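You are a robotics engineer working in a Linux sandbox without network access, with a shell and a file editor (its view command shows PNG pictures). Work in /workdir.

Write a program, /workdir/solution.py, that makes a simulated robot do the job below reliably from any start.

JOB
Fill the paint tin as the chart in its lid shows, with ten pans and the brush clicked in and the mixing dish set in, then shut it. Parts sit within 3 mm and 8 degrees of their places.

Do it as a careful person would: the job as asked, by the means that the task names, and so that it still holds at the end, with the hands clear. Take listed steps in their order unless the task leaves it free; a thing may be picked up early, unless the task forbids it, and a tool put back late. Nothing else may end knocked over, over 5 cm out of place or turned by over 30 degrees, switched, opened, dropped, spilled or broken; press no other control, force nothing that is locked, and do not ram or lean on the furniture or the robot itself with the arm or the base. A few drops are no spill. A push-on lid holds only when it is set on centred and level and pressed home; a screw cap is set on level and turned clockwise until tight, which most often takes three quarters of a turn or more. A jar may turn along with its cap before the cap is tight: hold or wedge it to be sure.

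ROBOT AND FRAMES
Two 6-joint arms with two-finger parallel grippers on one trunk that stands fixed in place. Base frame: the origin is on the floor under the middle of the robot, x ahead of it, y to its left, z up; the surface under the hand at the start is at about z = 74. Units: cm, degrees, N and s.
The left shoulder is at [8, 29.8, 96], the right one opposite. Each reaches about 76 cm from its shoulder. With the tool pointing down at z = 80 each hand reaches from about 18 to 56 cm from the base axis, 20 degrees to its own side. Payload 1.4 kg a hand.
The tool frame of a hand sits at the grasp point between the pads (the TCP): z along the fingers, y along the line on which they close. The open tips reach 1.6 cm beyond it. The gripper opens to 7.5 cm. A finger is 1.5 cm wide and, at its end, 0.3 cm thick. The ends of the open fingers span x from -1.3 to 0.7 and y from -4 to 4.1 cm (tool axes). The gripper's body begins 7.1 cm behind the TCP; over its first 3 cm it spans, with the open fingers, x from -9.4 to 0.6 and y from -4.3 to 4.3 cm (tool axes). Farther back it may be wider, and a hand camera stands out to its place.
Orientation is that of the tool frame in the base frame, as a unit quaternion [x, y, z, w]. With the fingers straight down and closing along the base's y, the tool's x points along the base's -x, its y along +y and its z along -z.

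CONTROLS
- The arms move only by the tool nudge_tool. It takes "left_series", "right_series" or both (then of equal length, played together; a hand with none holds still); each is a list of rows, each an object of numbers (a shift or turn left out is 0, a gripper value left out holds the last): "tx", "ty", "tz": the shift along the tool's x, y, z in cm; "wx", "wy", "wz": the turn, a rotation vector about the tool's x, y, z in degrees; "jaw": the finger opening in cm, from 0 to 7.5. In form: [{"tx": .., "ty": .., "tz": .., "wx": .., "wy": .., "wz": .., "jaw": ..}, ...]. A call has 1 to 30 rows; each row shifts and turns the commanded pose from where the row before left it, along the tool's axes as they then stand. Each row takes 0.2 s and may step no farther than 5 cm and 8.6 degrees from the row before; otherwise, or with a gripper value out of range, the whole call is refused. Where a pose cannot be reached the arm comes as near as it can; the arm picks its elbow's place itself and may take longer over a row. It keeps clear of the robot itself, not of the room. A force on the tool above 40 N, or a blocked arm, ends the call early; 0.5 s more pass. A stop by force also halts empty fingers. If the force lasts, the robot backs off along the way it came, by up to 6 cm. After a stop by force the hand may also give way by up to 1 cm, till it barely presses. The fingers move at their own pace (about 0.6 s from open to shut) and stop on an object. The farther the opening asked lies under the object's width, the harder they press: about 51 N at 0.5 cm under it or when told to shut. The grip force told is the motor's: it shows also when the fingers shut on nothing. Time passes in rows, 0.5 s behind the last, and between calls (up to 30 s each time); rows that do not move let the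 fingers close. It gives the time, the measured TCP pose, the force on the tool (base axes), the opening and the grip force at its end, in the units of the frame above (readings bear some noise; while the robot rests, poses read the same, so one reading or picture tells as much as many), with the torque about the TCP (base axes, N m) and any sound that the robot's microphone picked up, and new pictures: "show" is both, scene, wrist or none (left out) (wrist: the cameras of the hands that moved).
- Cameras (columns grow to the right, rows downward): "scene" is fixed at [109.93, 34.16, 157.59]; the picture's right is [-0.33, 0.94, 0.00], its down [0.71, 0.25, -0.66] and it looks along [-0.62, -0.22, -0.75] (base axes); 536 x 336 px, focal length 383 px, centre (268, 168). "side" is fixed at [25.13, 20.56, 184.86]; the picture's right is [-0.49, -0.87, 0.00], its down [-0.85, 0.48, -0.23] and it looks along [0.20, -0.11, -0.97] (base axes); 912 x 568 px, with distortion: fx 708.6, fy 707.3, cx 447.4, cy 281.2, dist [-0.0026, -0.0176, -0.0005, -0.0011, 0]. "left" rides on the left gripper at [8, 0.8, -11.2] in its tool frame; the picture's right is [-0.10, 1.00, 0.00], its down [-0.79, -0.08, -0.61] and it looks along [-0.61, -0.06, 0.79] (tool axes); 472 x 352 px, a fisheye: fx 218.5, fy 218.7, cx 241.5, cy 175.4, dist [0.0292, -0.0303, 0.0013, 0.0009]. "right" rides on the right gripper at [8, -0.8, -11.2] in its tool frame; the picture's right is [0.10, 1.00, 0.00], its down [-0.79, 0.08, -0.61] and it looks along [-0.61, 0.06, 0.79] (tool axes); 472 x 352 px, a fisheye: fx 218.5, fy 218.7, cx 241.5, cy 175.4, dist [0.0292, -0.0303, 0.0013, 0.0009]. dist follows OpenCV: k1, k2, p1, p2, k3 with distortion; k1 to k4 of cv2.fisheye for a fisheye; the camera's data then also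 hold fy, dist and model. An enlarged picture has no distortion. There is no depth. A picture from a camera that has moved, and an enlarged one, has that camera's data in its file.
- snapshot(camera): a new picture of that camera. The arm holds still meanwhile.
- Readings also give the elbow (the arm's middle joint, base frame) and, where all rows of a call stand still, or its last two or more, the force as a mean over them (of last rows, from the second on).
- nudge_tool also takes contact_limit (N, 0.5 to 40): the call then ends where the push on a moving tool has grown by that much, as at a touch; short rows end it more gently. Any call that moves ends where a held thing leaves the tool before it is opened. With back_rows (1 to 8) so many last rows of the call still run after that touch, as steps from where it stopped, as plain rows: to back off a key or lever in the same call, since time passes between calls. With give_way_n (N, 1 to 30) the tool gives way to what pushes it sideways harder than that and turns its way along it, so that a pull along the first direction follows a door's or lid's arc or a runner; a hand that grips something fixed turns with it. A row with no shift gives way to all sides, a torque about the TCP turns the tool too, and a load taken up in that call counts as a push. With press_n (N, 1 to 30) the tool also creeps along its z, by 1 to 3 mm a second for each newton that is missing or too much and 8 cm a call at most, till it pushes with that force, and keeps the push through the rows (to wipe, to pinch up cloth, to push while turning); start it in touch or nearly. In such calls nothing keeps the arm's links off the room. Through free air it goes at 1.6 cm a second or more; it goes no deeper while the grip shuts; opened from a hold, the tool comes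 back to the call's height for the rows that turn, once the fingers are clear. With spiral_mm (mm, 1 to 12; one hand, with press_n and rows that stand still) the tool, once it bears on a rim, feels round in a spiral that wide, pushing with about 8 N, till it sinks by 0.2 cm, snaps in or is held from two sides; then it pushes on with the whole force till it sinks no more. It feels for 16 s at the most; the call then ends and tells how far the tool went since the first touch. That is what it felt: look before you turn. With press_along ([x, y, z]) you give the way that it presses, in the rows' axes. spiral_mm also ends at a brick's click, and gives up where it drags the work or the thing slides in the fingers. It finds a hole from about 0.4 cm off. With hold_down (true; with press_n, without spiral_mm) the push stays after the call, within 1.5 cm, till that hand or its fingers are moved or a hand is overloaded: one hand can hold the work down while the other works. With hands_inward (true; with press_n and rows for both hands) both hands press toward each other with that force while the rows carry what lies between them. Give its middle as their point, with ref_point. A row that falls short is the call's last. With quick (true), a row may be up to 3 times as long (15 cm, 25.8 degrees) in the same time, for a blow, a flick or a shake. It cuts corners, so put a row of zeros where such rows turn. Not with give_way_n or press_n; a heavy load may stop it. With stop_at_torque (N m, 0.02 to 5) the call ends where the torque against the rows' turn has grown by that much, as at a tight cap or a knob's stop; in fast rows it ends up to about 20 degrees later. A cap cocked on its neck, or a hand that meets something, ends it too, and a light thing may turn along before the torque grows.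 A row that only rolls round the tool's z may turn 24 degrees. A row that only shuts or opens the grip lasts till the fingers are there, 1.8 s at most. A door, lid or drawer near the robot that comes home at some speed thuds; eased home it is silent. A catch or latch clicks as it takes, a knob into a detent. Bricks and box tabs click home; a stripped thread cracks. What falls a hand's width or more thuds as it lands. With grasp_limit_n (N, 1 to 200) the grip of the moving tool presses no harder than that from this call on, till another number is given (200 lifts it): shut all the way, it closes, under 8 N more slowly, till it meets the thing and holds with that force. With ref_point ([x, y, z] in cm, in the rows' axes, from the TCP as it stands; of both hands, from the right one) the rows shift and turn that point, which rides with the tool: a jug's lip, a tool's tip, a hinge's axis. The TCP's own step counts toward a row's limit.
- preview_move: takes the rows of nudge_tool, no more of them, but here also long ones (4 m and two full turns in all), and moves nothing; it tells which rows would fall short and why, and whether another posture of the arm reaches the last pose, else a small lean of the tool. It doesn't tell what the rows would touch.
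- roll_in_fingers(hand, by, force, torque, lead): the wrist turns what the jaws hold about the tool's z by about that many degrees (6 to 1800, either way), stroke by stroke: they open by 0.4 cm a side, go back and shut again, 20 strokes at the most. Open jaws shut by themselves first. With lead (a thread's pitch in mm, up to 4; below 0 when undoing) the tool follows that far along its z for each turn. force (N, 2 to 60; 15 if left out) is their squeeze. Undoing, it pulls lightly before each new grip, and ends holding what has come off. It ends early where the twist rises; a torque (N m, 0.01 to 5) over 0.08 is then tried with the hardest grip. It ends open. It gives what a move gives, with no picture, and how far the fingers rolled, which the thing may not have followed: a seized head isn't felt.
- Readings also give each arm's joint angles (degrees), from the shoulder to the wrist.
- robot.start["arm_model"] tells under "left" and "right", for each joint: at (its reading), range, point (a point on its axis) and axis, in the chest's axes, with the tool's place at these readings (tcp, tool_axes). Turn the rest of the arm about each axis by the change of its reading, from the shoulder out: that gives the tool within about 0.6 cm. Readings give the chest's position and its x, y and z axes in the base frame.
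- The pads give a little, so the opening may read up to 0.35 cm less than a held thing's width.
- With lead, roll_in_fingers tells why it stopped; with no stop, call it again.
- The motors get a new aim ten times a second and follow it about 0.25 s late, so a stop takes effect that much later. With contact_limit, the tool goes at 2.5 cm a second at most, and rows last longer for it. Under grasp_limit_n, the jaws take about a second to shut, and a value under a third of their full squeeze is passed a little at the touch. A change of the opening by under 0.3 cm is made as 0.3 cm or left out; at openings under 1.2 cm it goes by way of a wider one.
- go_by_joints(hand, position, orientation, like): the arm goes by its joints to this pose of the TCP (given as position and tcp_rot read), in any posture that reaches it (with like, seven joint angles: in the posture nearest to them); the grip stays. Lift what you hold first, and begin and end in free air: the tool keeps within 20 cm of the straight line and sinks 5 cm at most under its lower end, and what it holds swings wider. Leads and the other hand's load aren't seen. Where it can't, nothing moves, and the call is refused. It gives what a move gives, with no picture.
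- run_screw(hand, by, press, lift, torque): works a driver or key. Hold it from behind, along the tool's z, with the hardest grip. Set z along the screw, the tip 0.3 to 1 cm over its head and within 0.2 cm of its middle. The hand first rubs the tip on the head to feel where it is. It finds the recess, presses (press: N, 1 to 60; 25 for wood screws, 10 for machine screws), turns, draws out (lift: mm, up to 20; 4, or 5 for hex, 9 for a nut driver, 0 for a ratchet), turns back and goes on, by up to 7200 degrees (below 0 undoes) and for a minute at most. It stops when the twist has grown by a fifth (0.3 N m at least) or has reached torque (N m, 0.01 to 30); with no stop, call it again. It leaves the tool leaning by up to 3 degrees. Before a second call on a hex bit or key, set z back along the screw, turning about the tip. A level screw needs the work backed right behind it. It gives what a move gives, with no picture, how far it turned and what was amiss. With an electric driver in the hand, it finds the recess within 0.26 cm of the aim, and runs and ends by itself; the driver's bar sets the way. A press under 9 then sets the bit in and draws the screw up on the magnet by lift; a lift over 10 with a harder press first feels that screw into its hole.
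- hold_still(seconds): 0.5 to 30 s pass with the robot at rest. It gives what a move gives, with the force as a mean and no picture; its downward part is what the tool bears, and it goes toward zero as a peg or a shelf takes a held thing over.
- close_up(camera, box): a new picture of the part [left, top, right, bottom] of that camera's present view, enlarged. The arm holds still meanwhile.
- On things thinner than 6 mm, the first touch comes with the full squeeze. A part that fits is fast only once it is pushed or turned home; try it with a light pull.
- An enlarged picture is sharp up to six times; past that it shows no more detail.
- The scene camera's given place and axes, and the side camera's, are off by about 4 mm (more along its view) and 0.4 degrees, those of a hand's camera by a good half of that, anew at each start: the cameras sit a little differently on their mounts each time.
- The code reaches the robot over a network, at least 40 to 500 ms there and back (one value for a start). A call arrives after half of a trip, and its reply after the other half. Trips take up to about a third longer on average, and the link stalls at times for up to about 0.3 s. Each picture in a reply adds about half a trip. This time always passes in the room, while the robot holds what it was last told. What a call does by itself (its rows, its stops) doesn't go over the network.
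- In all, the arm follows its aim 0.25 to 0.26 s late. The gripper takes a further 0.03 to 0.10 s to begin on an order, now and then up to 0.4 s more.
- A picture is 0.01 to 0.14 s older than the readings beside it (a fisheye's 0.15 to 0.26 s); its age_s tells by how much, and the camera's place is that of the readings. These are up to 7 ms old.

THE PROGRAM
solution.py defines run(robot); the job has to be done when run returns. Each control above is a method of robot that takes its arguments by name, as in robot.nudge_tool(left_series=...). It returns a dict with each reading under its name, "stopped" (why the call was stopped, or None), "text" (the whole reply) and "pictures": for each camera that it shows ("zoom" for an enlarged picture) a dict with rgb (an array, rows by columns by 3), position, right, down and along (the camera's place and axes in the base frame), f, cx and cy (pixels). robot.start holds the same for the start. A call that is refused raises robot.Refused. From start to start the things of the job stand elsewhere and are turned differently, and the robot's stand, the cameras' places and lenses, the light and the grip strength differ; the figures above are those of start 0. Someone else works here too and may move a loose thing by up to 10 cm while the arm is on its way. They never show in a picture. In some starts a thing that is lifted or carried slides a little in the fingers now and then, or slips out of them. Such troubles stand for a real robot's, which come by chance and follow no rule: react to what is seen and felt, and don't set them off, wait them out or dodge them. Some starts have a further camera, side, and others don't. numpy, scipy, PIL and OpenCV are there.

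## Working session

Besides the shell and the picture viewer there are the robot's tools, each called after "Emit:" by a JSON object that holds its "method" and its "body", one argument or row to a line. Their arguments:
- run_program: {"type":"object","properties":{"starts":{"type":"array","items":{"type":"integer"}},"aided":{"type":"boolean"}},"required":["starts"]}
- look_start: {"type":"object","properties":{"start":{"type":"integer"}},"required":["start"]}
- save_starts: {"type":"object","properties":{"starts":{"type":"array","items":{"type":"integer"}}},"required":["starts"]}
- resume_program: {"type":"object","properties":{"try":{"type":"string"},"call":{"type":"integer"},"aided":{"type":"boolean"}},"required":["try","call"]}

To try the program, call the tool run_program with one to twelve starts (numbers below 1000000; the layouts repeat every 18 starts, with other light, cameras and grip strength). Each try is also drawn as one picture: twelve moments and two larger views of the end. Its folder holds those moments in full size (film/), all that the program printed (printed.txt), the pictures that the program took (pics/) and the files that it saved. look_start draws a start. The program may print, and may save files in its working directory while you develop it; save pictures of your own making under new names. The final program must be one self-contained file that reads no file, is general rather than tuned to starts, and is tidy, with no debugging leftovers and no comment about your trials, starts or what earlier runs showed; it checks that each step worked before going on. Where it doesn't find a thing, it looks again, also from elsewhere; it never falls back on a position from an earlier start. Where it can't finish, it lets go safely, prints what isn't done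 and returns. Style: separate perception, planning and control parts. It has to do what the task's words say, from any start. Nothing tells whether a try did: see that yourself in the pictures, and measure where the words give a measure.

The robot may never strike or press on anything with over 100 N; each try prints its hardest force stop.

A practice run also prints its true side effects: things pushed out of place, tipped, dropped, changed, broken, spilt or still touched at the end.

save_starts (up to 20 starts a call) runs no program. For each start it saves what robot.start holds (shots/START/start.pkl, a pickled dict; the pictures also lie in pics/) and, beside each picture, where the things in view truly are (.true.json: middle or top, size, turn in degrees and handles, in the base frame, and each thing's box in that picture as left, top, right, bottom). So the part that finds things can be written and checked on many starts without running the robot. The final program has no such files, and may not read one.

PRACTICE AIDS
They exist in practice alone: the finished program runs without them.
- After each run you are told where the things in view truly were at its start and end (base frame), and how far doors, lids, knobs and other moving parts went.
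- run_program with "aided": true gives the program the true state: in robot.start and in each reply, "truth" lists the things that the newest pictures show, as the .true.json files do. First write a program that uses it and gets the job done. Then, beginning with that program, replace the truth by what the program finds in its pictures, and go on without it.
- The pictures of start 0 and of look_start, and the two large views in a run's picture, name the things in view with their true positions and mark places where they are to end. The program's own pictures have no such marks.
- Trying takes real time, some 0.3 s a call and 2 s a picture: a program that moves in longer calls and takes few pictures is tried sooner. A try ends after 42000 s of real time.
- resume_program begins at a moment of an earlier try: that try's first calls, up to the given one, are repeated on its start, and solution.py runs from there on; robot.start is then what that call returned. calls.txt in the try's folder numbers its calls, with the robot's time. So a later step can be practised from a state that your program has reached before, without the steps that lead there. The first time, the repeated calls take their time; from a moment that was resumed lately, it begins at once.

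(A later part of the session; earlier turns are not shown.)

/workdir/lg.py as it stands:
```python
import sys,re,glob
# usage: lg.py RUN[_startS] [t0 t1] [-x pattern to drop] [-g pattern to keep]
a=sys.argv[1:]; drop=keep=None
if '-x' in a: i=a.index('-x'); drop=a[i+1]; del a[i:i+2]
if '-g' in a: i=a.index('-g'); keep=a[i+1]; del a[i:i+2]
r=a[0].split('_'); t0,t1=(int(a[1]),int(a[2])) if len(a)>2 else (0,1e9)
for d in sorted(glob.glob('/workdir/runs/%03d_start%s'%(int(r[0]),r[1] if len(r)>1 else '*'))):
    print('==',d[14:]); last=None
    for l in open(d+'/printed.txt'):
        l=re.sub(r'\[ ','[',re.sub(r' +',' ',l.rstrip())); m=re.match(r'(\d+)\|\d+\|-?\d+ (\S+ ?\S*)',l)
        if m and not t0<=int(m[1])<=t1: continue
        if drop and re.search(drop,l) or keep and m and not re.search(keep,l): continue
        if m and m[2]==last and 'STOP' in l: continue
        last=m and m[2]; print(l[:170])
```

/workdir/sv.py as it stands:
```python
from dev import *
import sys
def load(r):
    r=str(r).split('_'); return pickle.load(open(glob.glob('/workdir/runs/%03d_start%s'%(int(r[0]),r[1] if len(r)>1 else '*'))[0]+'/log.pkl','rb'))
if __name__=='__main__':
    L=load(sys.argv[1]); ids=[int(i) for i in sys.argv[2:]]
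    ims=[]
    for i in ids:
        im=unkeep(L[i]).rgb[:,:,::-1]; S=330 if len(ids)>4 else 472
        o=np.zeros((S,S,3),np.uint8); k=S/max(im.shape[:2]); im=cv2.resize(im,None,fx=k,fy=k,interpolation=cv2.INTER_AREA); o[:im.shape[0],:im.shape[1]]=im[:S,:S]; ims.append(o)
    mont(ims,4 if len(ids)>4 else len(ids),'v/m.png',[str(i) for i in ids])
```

Emit:
{"method": "run_program", "body": {
  "starts": [0,9,17],
  "aided": true
}}

```text
start 0: the program ran to its end; ended at 171 s after 107 calls; force stops 0; side effects: none; picture: runs/028_start0/film.png
truly, at the start (base frame, cm): paint tin middle [43.9, 14.4, 75.4], turned 58.0 degrees; mixing dish middle [66.7, 15.8, 75.3], turned 33.0 degrees; yellow paint pan middle [64.1, 32.8, 75.3], turned -132.0 degrees; orange paint pan middle [58.9, -4.4, 75.3], turned -87.0 degrees; red paint pan middle [46.6, 38.3, 75.3], turned 85.0 degrees; pink paint pan middle [42.0, -15.2, 75.3], turned -122.0 degrees; purple paint pan middle [51.5, 34.2, 75.3], turned 50.0 degrees; blue paint pan middle [49.7, -8.4, 75.3], turned 43.0 degrees; teal paint pan middle [53.6, -26.2, 75.3], turned 0.0 degrees; green paint pan middle [69.0, 25.7, 75.3], turned -161.0 degrees; brown paint pan middle [66.6, 1.7, 75.3], turned -122.0 degrees; black paint pan middle [50.1, 48.4, 75.3], turned 55.0 degrees; pocket brush middle [64.2, 45.2, 75.8], turned -90.0 degrees; paint tin lid middle [33.9, 20.7, 75.4], turned to 180.0 degrees (shut 0.0, open 180.0); white paint pan middle [48.6, -19.8, 75.3], turned -91.0 degrees; grey paint pan middle [56.1, 33.3, 75.3], turned -80.0 degrees
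truly, at the end (base frame, cm): paint tin middle [43.3, 9.2, 75.4], turned 59.0 degrees; mixing dish middle [66.7, 15.8, 75.3], turned 33.0 degrees; yellow paint pan middle [64.1, 32.8, 75.3], turned -132.0 degrees; orange paint pan middle [58.9, -4.4, 75.3], turned -87.0 degrees; red paint pan middle [46.6, 38.3, 75.3], turned 85.0 degrees; pink paint pan middle [42.0, -15.2, 75.3], turned -122.0 degrees; purple paint pan middle [51.5, 34.2, 75.3], turned 50.0 degrees; blue paint pan middle [49.7, -8.4, 75.3], turned 43.0 degrees; teal paint pan middle [53.6, -26.2, 75.3], turned 0.0 degrees; green paint pan middle [69.0, 25.7, 75.3], turned -161.0 degrees; brown paint pan middle [66.6, 1.7, 75.3], turned -122.0 degrees; black paint pan middle [50.1, 48.4, 75.3], turned 55.0 degrees; pocket brush middle [64.2, 45.2, 75.8], turned -90.0 degrees; paint tin lid middle [43.3, 9.2, 76.8], turned to -0.0 degrees (shut 0.0, open 180.0); grey work mat middle [56.0, 10.0, 74.4], turned -90.0 degrees; grey paint pan middle [56.1, 33.3, 75.3], turned -80.0 degrees
truly, parts that move: paint tin lid turns from 0 (shut) to 180 (open) degrees: 180 at the start, -0 to 180 on the way, -0 at the end
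-0.07 -0.16  1.28]
36|27|6 see tin (0.99 279 [ 0.04 -0.02  0.03 -0.35 -0.14 -0.06] [0.57])
36|27|6 pinch [-0.23  0.11 -0.02]
38|28|6 pinched 0.27
43|29|6 STOP nudge_tool stopped in row 16 (right hand): the held thing left the tool; the commanded pose is now the measured one ()
43|29|6 swung [  3.84  -0.54   4.29   1.79 -44.57   0.56] 0.00 [-0.3  0.4  0. ] (0.00 ((44.00 14.20 75.40) 59.00 0))
49|33|6 STOP nudge_tool None (right hand out of reach, approached as far as the arm can: row 6 (row 6: joint 4 at its end (1 is at the shoulder); short by 1.1 cm and 0.0 degrees))
50|34|6 left lid (0.00 ((44.00 14.20 75.40) 59.00 0))
62|39|7 see tin (1.00 393 [-0.97  0.07 -0.25 -0.91  0.58 -1.12] [0.06])
62|41|9 spot [64.1  16.47 75.2 ] 11.38 ((dish 0.91))
62|42|10 spot [14.3   9.87 75.2 ] 3.57 ()
62|42|10 drag (0 [-4.56 -5.75  2.18] [-3.72 -2.52 -0.07  0.    0.    0.  ])
73|45|11 see tin (1.00 322 [ 1.03 -0.09  0.26 -0.13  0.19  0.23] [0.39])
76|47|12 see tin (1.00 307 [ 0.36  0.04 -0.02 -0.32 -0.    0.27] [0.57])
76|47|12 pinch [-0.44  0.07  1.07]
79|49|13 see tin (1.00 281 [ 0.04 -0.01  0.04 -0.23 -0.07 -0.01] [0.74])
79|49|13 pinch [-0.01 -0.09  0.05]
80|50|13 pinched 0.27
90|57|14 see tin (1.00 353 [ 0.04 -0.08 -0.14 -0.51  0.69 -0.25] [0.71])
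90|57|14 moved (0.00 ((43.30 9.40 75.40) 58.00 0))
90|57|14 swings ((11 24 1) (17 23 1) (39 22 1) (69 21 1) (108 20 1))
90|57|14 plan 1 24 [-8.75 11.37  2.44]
102|62|15 see tin (1.00 344 [-0.63 -0.24 -0.27  1.59 -0.34  2.47] [0.32])
105|64|16 see tin (1.00 293 [ 0.18 -0.   -0.07  0.04 -0.1   0.09] [0.46])
105|64|16 pinch [-0.16  0.04  1.38]
108|66|17 see tin (0.99 283 [ 0.05  0.03  0.01 -0.01 -0.09 -0.04] [0.46])
108|66|17 pinch [-0.11 -0.02  0.02]
110|67|17 pinched 0.21
118|69|17 swung [-0.67 -0.16 -0.27  0.08 -1.43 -0.27] 0.24 [-8.6 -6.1  2.8] (121.40 ((43.30 9.20 75.60) 60.00 4))
121|70|17 STOP nudge_tool stopped in row 2 (right hand): the held thing left the tool; the commanded pose is now the measured one ()
126|73|17 STOP nudge_tool None (right hand out of reach, approached as far as the arm can: row 3 (row 3: joint 4 at its end (1 is at the shoulder); short by 1.9 cm and 2.0 degrees))
127|74|17 left lid (139.70 ((43.30 9.20 75.40) 59.00 0))
147|80|17 pushed [-4.8  3.6  1.1] (177.40 ((43.30 9.20 75.40) 59.00 0))
155|88|21 poke 0.37
161|91|21 press 6 [-0.8  0.   6.2] ()
162|92|21 heard: click 
162|92|21 press 11 [-5.1  2.5 10.1] (heard: click)
165|94|21 END True (180.00 ((43.30 9.20 75.40) 59.00 0)) [43.32  8.99 74.75]

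start 9: the program ran to its end; ended at 152 s after 88 calls; force stops 0; side effects: none; picture: runs/028_start9/film.png
truly, at the start (base frame, cm): paint tin middle [52.9, 8.9, 75.4], turned 91.0 degrees; mixing dish middle [39.7, 35.2, 75.3], turned 6.0 degrees; yellow paint pan middle [64.1, 15.9, 75.3], turned -16.0 degrees; orange paint pan middle [60.0, -9.3, 75.3], turned 17.0 degrees; red paint pan middle [51.3, 40.2, 75.3], turned -154.0 degrees; pink paint pan middle [42.1, -5.8, 75.3], turned 121.0 degrees; purple paint pan middle [53.2, 45.4, 75.3], turned 10.0 degrees; blue paint pan middle [42.6, -20.1, 75.3], turned -93.0 degrees; teal paint pan middle [59.7, -28.4, 75.3], turned 67.0 degrees; green paint pan middle [58.3, 20.8, 75.3], turned 96.0 degrees; brown paint pan middle [62.5, -22.9, 75.3], turned 54.0 degrees; black paint pan middle [66.3, 32.8, 75.3], turned -140.0 degrees; pocket brush middle [62.7, 41.8, 75.8], turned -89.0 degrees; white paint pan middle [48.3, -23.4, 75.3], turned -90.0 degrees; paint tin lid middle [41.1, 8.7, 75.4], turned to 180.0 degrees (shut 0.0, open 180.0); grey paint pan middle [54.8, 29.8, 75.3], turned -79.0 degrees
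truly, at the end (base frame, cm): paint tin middle [52.3, 5.6, 75.4], turned 33.0 degrees; mixing dish middle [39.7, 35.2, 75.3], turned 6.0 degrees; yellow paint pan middle [64.1, 15.9, 75.3], turned -16.0 degrees; orange paint pan middle [60.0, -9.3, 75.3], turned 17.0 degrees; red paint pan middle [51.3, 40.2, 75.3], turned -154.0 degrees; pink paint pan middle [42.1, -5.8, 75.3], turned 121.0 degrees; purple paint pan middle [53.2, 45.4, 75.3], turned 10.0 degrees; blue paint pan middle [42.6, -20.1, 75.3], turned -93.0 degrees; teal paint pan middle [59.7, -28.4, 75.3], turned 67.0 degrees; green paint pan middle [58.3, 20.8, 75.3], turned 96.0 degrees; brown paint pan middle [62.5, -22.9, 75.3], turned 54.0 degrees; black paint pan middle [66.3, 32.8, 75.3], turned -140.0 degrees; pocket brush middle [62.7, 41.8, 75.8], turned -89.0 degrees; paint tin lid middle [52.3, 5.6, 76.8], turned to -0.0 degrees (shut 0.0, open 180.0); grey work mat middle [55.1, 6.5, 74.4], turned -89.0 degrees; grey paint pan middle [54.8, 29.8, 75.3], turned -79.0 degrees
truly, parts that move: paint tin lid turns from 0 (shut) to 180 (open) degrees: 180 at the start, -0 to 180 on the way, -0 at the end
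11|8|0 fingers 0.85 [-0.36 -0.02  0.02]
19|14|1 fingers 0.91 [ 0.04 -0.14  0.01]
23|18|3 tin (1.00 351 [53.49 10.59 73.75])
29|21|4 see tin (0.99 372 [-1.73 -0.4   1.8  -1.47  1.85 -0.19] [0.01])
29|23|6 spot [61.97 -9.62 75.2 ] 18.33 ()
29|24|7 spot [61.07 20.98 75.2 ] 17.33 ((green 0.98))
29|25|8 spot [39.77 24.88 75.2 ] 12.32 ((blank 1.00))
29|26|9 spot [43.67 -6.02 75.2 ] 8.55 ((pink 0.93) (blue 0.77))
29|26|9 drag (0 [8.75 0.44 2.25] [ -4.88   2.59   0.27  -1.53   2.84 -55.91])
39|29|10 see tin (1.00 141 [-0.01  0.33 -0.58 -0.13 -0.41  1.39] [-0.16])
42|31|11 see tin (1.00 134 [-0.14  0.35  0.16  0.46  0.15 -0.19] [-0.68])
42|31|11 pinch [ 0.05 -0.25  1.07]
46|33|12 see tin (0.99 127 [-0.03  0.08  0.03  0.09  0.06 -0.08] [-1.02])
46|33|12 pinch [ 0.07 -0.34  0.09]
48|34|12 pinched 0.20
61|41|13 see tin (1.00 147 [ 0.49 -0.01 -0.32  1.49 -1.53  0.54] [-0.55])
61|41|13 moved (0.00 ((51.30 4.70 75.40) 36.00 0))
61|41|13 swings ((8 24 1) (9 24 1) (9 24 1) (32 22 1) (34 22 1))
61|41|13 plan 1 24 [-8.75 11.37  2.44]
74|46|14 see tin (1.00 320 [0.84 2.27 0.84 1.6  1.   1.25] [0.38])
78|48|15 see tin (1.00 294 [-0.04  0.1  -0.1   0.2  -0.    0.2 ] [0.36])
78|48|15 pinch [-0.11 -0.27  1.02]
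81|50|16 see tin (0.99 285 [-0.05 -0.02  0.03 -0.16 -0.02 -0.04] [0.5])
81|50|16 pinch [-0.05  0.03 -0.05]
84|51|16 pinched 0.20
93|53|16 swung [-0.2   0.69 -0.07 -0.99 -1.44 -2.92] 0.27 [-2.8  1.1  0.7] (109.40 ((52.00 5.40 75.40) 33.00 0))
100|57|16 STOP nudge_tool None (right hand out of reach, approached as far as the arm can: row 4 (row 4: joint 4 at its end (1 is at the shoulder); short by 0.9 cm and 1.0 degrees))
102|58|16 left lid (109.00 ((52.30 5.60 75.40) 33.00 0))
124|64|16 pushed [-8.   5.7 -0.6] (177.50 ((52.30 5.60 75.40) 33.00 0))
134|72|20 poke 0.34
142|76|20 heard: click 
142|76|20 press 6 [-3.3  1.2  6.5] (heard: click)
146|78|20 END True (180.00 ((52.30 5.60 75.40) 33.00 0)) [51.01  6.62 75.63]

start 17: the program ran to its end; ended at 295 s after 184 calls; force stops 1, the hardest at 40 N; side effects: none; picture: runs/028_start17/film.png
truly, at the start (base frame, cm): paint tin middle [48.5, 12.0, 75.4], turned -90.0 degrees; mixing dish middle [64.7, 25.2, 75.3], turned -72.0 degrees; yellow paint pan middle [52.9, 40.5, 75.3], turned -74.0 degrees; orange paint pan middle [53.7, -17.4, 75.3], turned -137.0 degrees; red paint pan middle [40.0, 41.4, 75.0], turned 123.0 degrees; pink paint pan middle [41.4, -2.0, 75.3], turned -162.0 degrees; purple paint pan middle [52.3, 47.3, 75.3], turned 102.0 degrees; blue paint pan middle [46.5, -6.8, 75.3], turned 139.0 degrees; teal paint pan middle [61.0, -7.0, 75.3], turned -91.0 degrees; green paint pan middle [48.6, 40.3, 75.3], turned -6.0 degrees; brown paint pan middle [65.9, -2.0, 75.3], turned 123.0 degrees; black paint pan middle [48.6, 33.7, 75.3], turned 9.0 degrees; pocket brush middle [64.2, 45.2, 75.8], turned -90.0 degrees; white paint pan middle [48.6, -19.8, 75.3], turned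 -91.0 degrees; grey paint pan middle [56.1, 33.3, 75.3], turned -80.0 degrees; grey work mat middle [56.0, 10.0, 74.4], turned -90.0 degrees
truly, at the end (base frame, cm): paint tin middle [40.6, 18.3, 75.4], turned -116.0 degrees; mixing dish middle [64.8, 25.2, 75.3], turned -70.0 degrees; yellow paint pan middle [52.9, 40.5, 75.3], turned -74.0 degrees; orange paint pan middle [53.7, -17.4, 75.3], turned -137.0 degrees; red paint pan middle [40.0, 41.4, 75.0], turned 123.0 degrees; pink paint pan middle [41.4, -2.0, 75.3], turned -162.0 degrees; purple paint pan middle [52.3, 47.3, 75.3], turned 102.0 degrees; blue paint pan middle [46.5, -6.8, 75.3], turned 139.0 degrees; teal paint pan middle [61.0, -7.0, 75.3], turned -91.0 degrees; green paint pan middle [48.6, 40.3, 75.3], turned -6.0 degrees; brown paint pan middle [65.9, -2.0, 75.3], turned 123.0 degrees; black paint pan middle [48.6, 33.7, 75.3], turned 9.0 degrees; pocket brush middle [64.2, 45.2, 75.8], turned -90.0 degrees; paint tin lid middle [51.2, 13.0, 75.4], turned to 180.0 degrees (shut 0.0, open 180.0); grey work mat middle [56.0, 10.0, 74.4], turned -90.0 degrees; grey paint pan middle [56.1, 33.3, 75.3], turned -80.0 degrees
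truly, parts that move: paint tin lid turns from 0 (shut) to 180 (open) degrees: 180 at the start, 146 to 180 on the way, 180 at the end
4|26 STOP nudge_tool stopped in row 14 (right hand): the held thing left the tool; the commanded pose is now the measured one ()
154|94|26 swung [  2.25   0.35   5.46  -1.16 -30.86  -1.09] 0.00 [ 1.2  0.7 -0.2] (0.00 ((40.70 18.30 75.40) -116.00 0))
160|98|26 STOP nudge_tool None (right hand out of reach, approached as far as the arm can: row 7 (row 7: joint 4 at its end (1 is at the shoulder); short by 1.0 cm and 0.0 degrees))
161|99|26 left lid (0.00 ((40.70 18.30 75.40) -116.00 0))
176|105|27 see tin (1.00 344 [ 0.31  0.58  0.02  5.93  2.23 -3.05] [0.07])
176|107|29 spot [38.28 36.12 75.2 ] 5.30 ((red 0.87) (green 0.60) (purple 0.60) (black 0.57))
176|107|29 drag None
176|107|29 moved (0.00 ((40.70 18.30 75.40) -116.00 0))
176|107|29 swings ((10 24 1) (10 24 1) (11 24 1) (36 22 1) (37 22 1))
176|107|29 plan 1 24 [ 8.75 11.03  2.38]
195|113|30 see tin (0.99 359 [ 0.26 -1.02 -0.15 -4.96 -2.24  1.94] [0.09])
197|115|31 see tin (1.00 337 [-0.45  0.07  0.16 -0.26  0.2  -0.09] [0.15])
197|115|31 pinch [ 0.32 -0.39  1.08]
200|117|32 see tin (1.00 322 [-0.3   0.07  0.1  -0.4  -0.06 -0.03] [0.25])
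200|117|32 pinch [ 0.33 -0.31  0.01]
215|124|33 see tin (1.00 350 [ 0.61  0.83 -0.16  5.49  1.94 -1.96] [-0.15])
215|126|35 spot [34.34 24.16 75.2 ] 3.62 ((blank 0.85) (blank 0.78) (blank 0.78) (blank 0.78) (blank 0.75) (blank 0.75) (blank 0.73) (blank 0.72))
215|126|35 drag None
215|126|35 moved (0.00 ((40.70 18.30 75.40) -116.00 0))
215|126|35 swings ((10 24 1) (10 24 1) (11 24 1) (36 22 1) (37 22 1))
215|126|35 plan 1 24 [ 8.75 11.03  2.38]
235|132|36 see tin (0.99 359 [ 0.06 -1.07  0.11 -4.78 -1.96  2.14] [0.09])
238|134|37 see tin (1.00 337 [-0.39  0.18  0.08 -0.37  0.15 -0.15] [0.28])
238|134|37 pinch [ 0.31 -0.24  1.35]
240|136|38 see tin (1.00 324 [-0.34  0.1   0.13 -0.84 -0.09  0.  ] [0.16])
240|136|38 pinch [ 0.4  -0.31  0.03]
265|144|38 pushed [-1.  -0.4  2.6] (0.00 ((40.70 18.30 75.40) -116.00 0))
272|152|42 poke 0.30
279|156|42 press 6 [-0.7  0.6  2.8] ()
280|157|42 press 11 [-3.1  1.7 11.9] ()
281|158|42 press 16 [-1.9  0.9 18.3] ()
283|159|42 press 21 [ 0.5  0.3 21.5] ()
284|160|42 press 26 [ 1.5 -0.5 24.7] ()
286|161|42 press 31 [ 2.   0.8 30.3] ()
287|162|42 press 36 [ 1.   0.6 34.4] ()
288|163|42 STOP nudge_tool stopped in row 4 (left hand): the force on the tool passed its limit at 40 N (the readings are from after the stop); the commanded pose is now the measured one ()
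291|165|42 END False (0.00 ((40.60 18.30 75.40) -116.00 0)) [40.93 18.08 75.12]
```

```bash
cd /workdir; python3 lg.py 28_17 0 155 -x 'spot' | cut -c1-190; python3 lg.py 28_0 0 38 | cut -c1-190 | grep -E 'swings|plan'; python3 sv.py 28_17 31 32 38 && cp v/m.png v/m1.png && python3 sv.py 28_0 18 19 20 22 23
```

```text
== 028_start17
9|8|0 fingers 0.83 [-0.2 -0.05 -0.06]
15|14|1 fingers 0.88 [0.36 -0.05 -0.15]
18|18|3 tin (1.00 308 [49.99 11.93 75.94])
18|18|3 swings ((40 22 0) (40 22 0) (41 22 0) (44 22 0) (72 21 0))
18|18|3 plan 0 22 [-8.75 10.63 2.44]
22|21|4 see tin (1.00 308 [0.24 -0.96 -0.95 -0.13 -1.33 0.19] [0.07])
25|23|5 see tin (1.00 287 [-0.38 -0.22 -0.01 0.17 -0.11 0.09] [-0.07])
25|23|5 pinch [0.4 0.36 1.44]
27|25|6 see tin (1.00 274 [-0.07 -0.18 0. -0.21 0.02 -0.03] [-0.])
27|25|6 pinch [0.15 0.06 -0. ]
29|26|6 pinched 0.26
35|27|6 swung [0.27 0.54 0.33 -1.61 0.6 -0.7 ] 0.26 [4.8 0.5 -4.6] (34.00 ((44.30 12.20 75.60) -84.00 1))
42|32|6 left lid (0.00 ((44.30 12.20 75.40) -84.00 0))
48|35|7 see tin (1.00 366 [1.18 -3.71 0.32 -0.63 -0.54 5.81] [-0.05])
48|41|13 drag (0 [-4.56 -5.75 2.18] [-7.67 -3.36 0.44 -1.18 -1.01 -27.96])
58|44|14 see tin (1.00 349 [-0.35 -0.75 0.23 -1.5 -0.46 0.56] [0.97])
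60|46|15 see tin (1.00 309 [-0.28 0.09 -0.07 -0.26 -0.24 0.32] [1.22])
60|46|15 pinch [0.23 -0.13 1.11]
63|48|16 see tin (1.00 282 [-0.12 -0.14 -0.03 -0.14 0.1 -0.02] [1.22])
63|48|16 pinch [0.09 0.22 -0.07]
64|49|16 pinched 0.26
74|56|17 see tin (1.00 353 [0.13 0.15 -0.04 0.22 2.29 -0.26] [0.95])
74|56|17 moved (0.00 ((41.60 18.00 75.40) -113.00 0))
74|56|17 swings ((12 24 1) (14 24 1) (19 24 1) (38 22 1) (38 22 0))
74|56|17 plan 1 24 [8.75 10.89 2.43]
92|63|18 see tin (0.95 339 [0.35 0.05 -0.66 -3.31 -1.76 1.99] [0.04])
95|65|19 see tin (1.00 340 [-0.35 0.17 0.16 -0.1 0.26 -0.17] [-0.05])
95|65|19 pinch [0.22 -0.37 1.18]
98|67|20 see tin (1.00 333 [-0.08 0.05 0.05 -0.11 -0.01 0.01] [0.09])
98|67|20 pinch [-0.11 -0.13 0.03]
100|68|20 pinched 0.29
103|69|20 STOP nudge_tool stopped in row 16 (right hand): the held thing left the tool; the commanded pose is now the measured one ()
103|69|20 swung [2.13 0.51 4.66 -1.32 -25.94 -1.2 ] 0.00 [-0.4 -0.7 -1.8] (0.00 ((40.90 18.20 75.40) -115.00 0))
110|74|20 left lid (0.00 ((40.90 18.20 75.40) -115.00 0))
125|80|21 see tin (1.00 351 [0.16 0.31 0.21 5.34 1.89 -3.69] [-0.02])
125|82|23 drag None
125|82|23 moved (0.00 ((40.90 18.20 75.40) -115.00 0))
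125|82|23 swings ((10 24 1) (11 24 1) (14 24 1) (37 22 1) (38 22 1))
125|82|23 plan 1 24 [8.75 10.96 2.41]
144|88|24 see tin (0.98 346 [0.34 -1.33 -0.25 -5.09 -2.05 2.03] [-0.05])
146|90|25 see tin (1.00 343 [-0.3 0.25 0.15 -0.26 0.17 -0.19] [0.07])
146|90|25 pinch [0.19 -0.3 1.2 ]
149|92|26 see tin (1.00 337 [-0.07 0.02 0.12 -0.87 -0.07 -0.03] [0.21])
149|92|26 pinch [-0.1 -0.33 0.02]
151|93|26 pinched 0.29
154|94|26 STOP nudge_tool stopped in row 14 (right hand): the held thing left the tool; the commanded pose is now the measured one ()
154|94|26 swung [2.25 0.35 5.46 -1.16 -30.86 -1.09] 0.00 [1.2 0.7 -0.2] (0.00 ((40.70 18.30 75.40) -116.00 0))
20|18|3 swings ((11 24 1) (17 23 1) (23 23 1) (66 21 1) (68 21 1))
20|18|3 plan 1 24 [-8.75 11.37 2.44]
```

View /workdir/v/m.png

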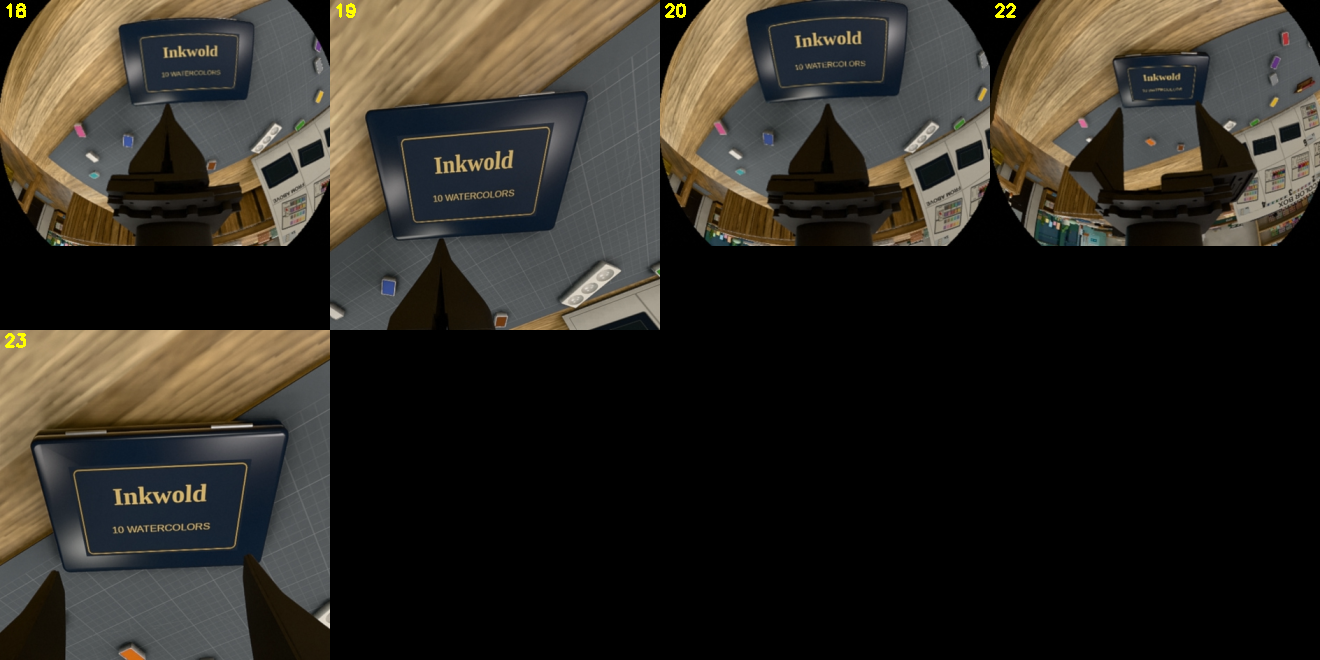

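```bash
cd /workdir; ls; wc -l src/*.py
```

```text
build.py
calib.py
dev.py
e.py
e_lid.py
ed.py
lg.py
mont.py
pics
runs
shots
solution.py
src
start0
sv.py
t1.py
t10.py
t11.py
t12.py
t13.py
t14.py
t15.py
t16.py
t17.py
t18.py
t19.py
t2.py
t20.py
t21.py
t22.py
t23.py
t24.py
t25.py
t26.py
t27.py
t28.py
t29.py
t3.py
t30.py
t31.py
t4.py
t5.py
t6.py
t7.py
t8.py
t9.py
truth.py
v
   193 src/a_geom.py
   142 src/b_edges.py
   226 src/c_shapes.py
    79 src/d_find.py
   305 src/e_parts.py
    78 src/f_refit.py
    79 src/g_scene.py
    96 src/h_kin.py
   206 src/i_grasp.py
   118 src/j_lid.py
   167 src/m_arm.py
    73 src/n_hand.py
   115 src/p_survey.py
   277 src/q_parts.py
    79 src/r_lid.py
    21 src/w_run.py
    41 src/x0.py
     8 src/x1.py
    36 src/x2.py
  2339 total
```

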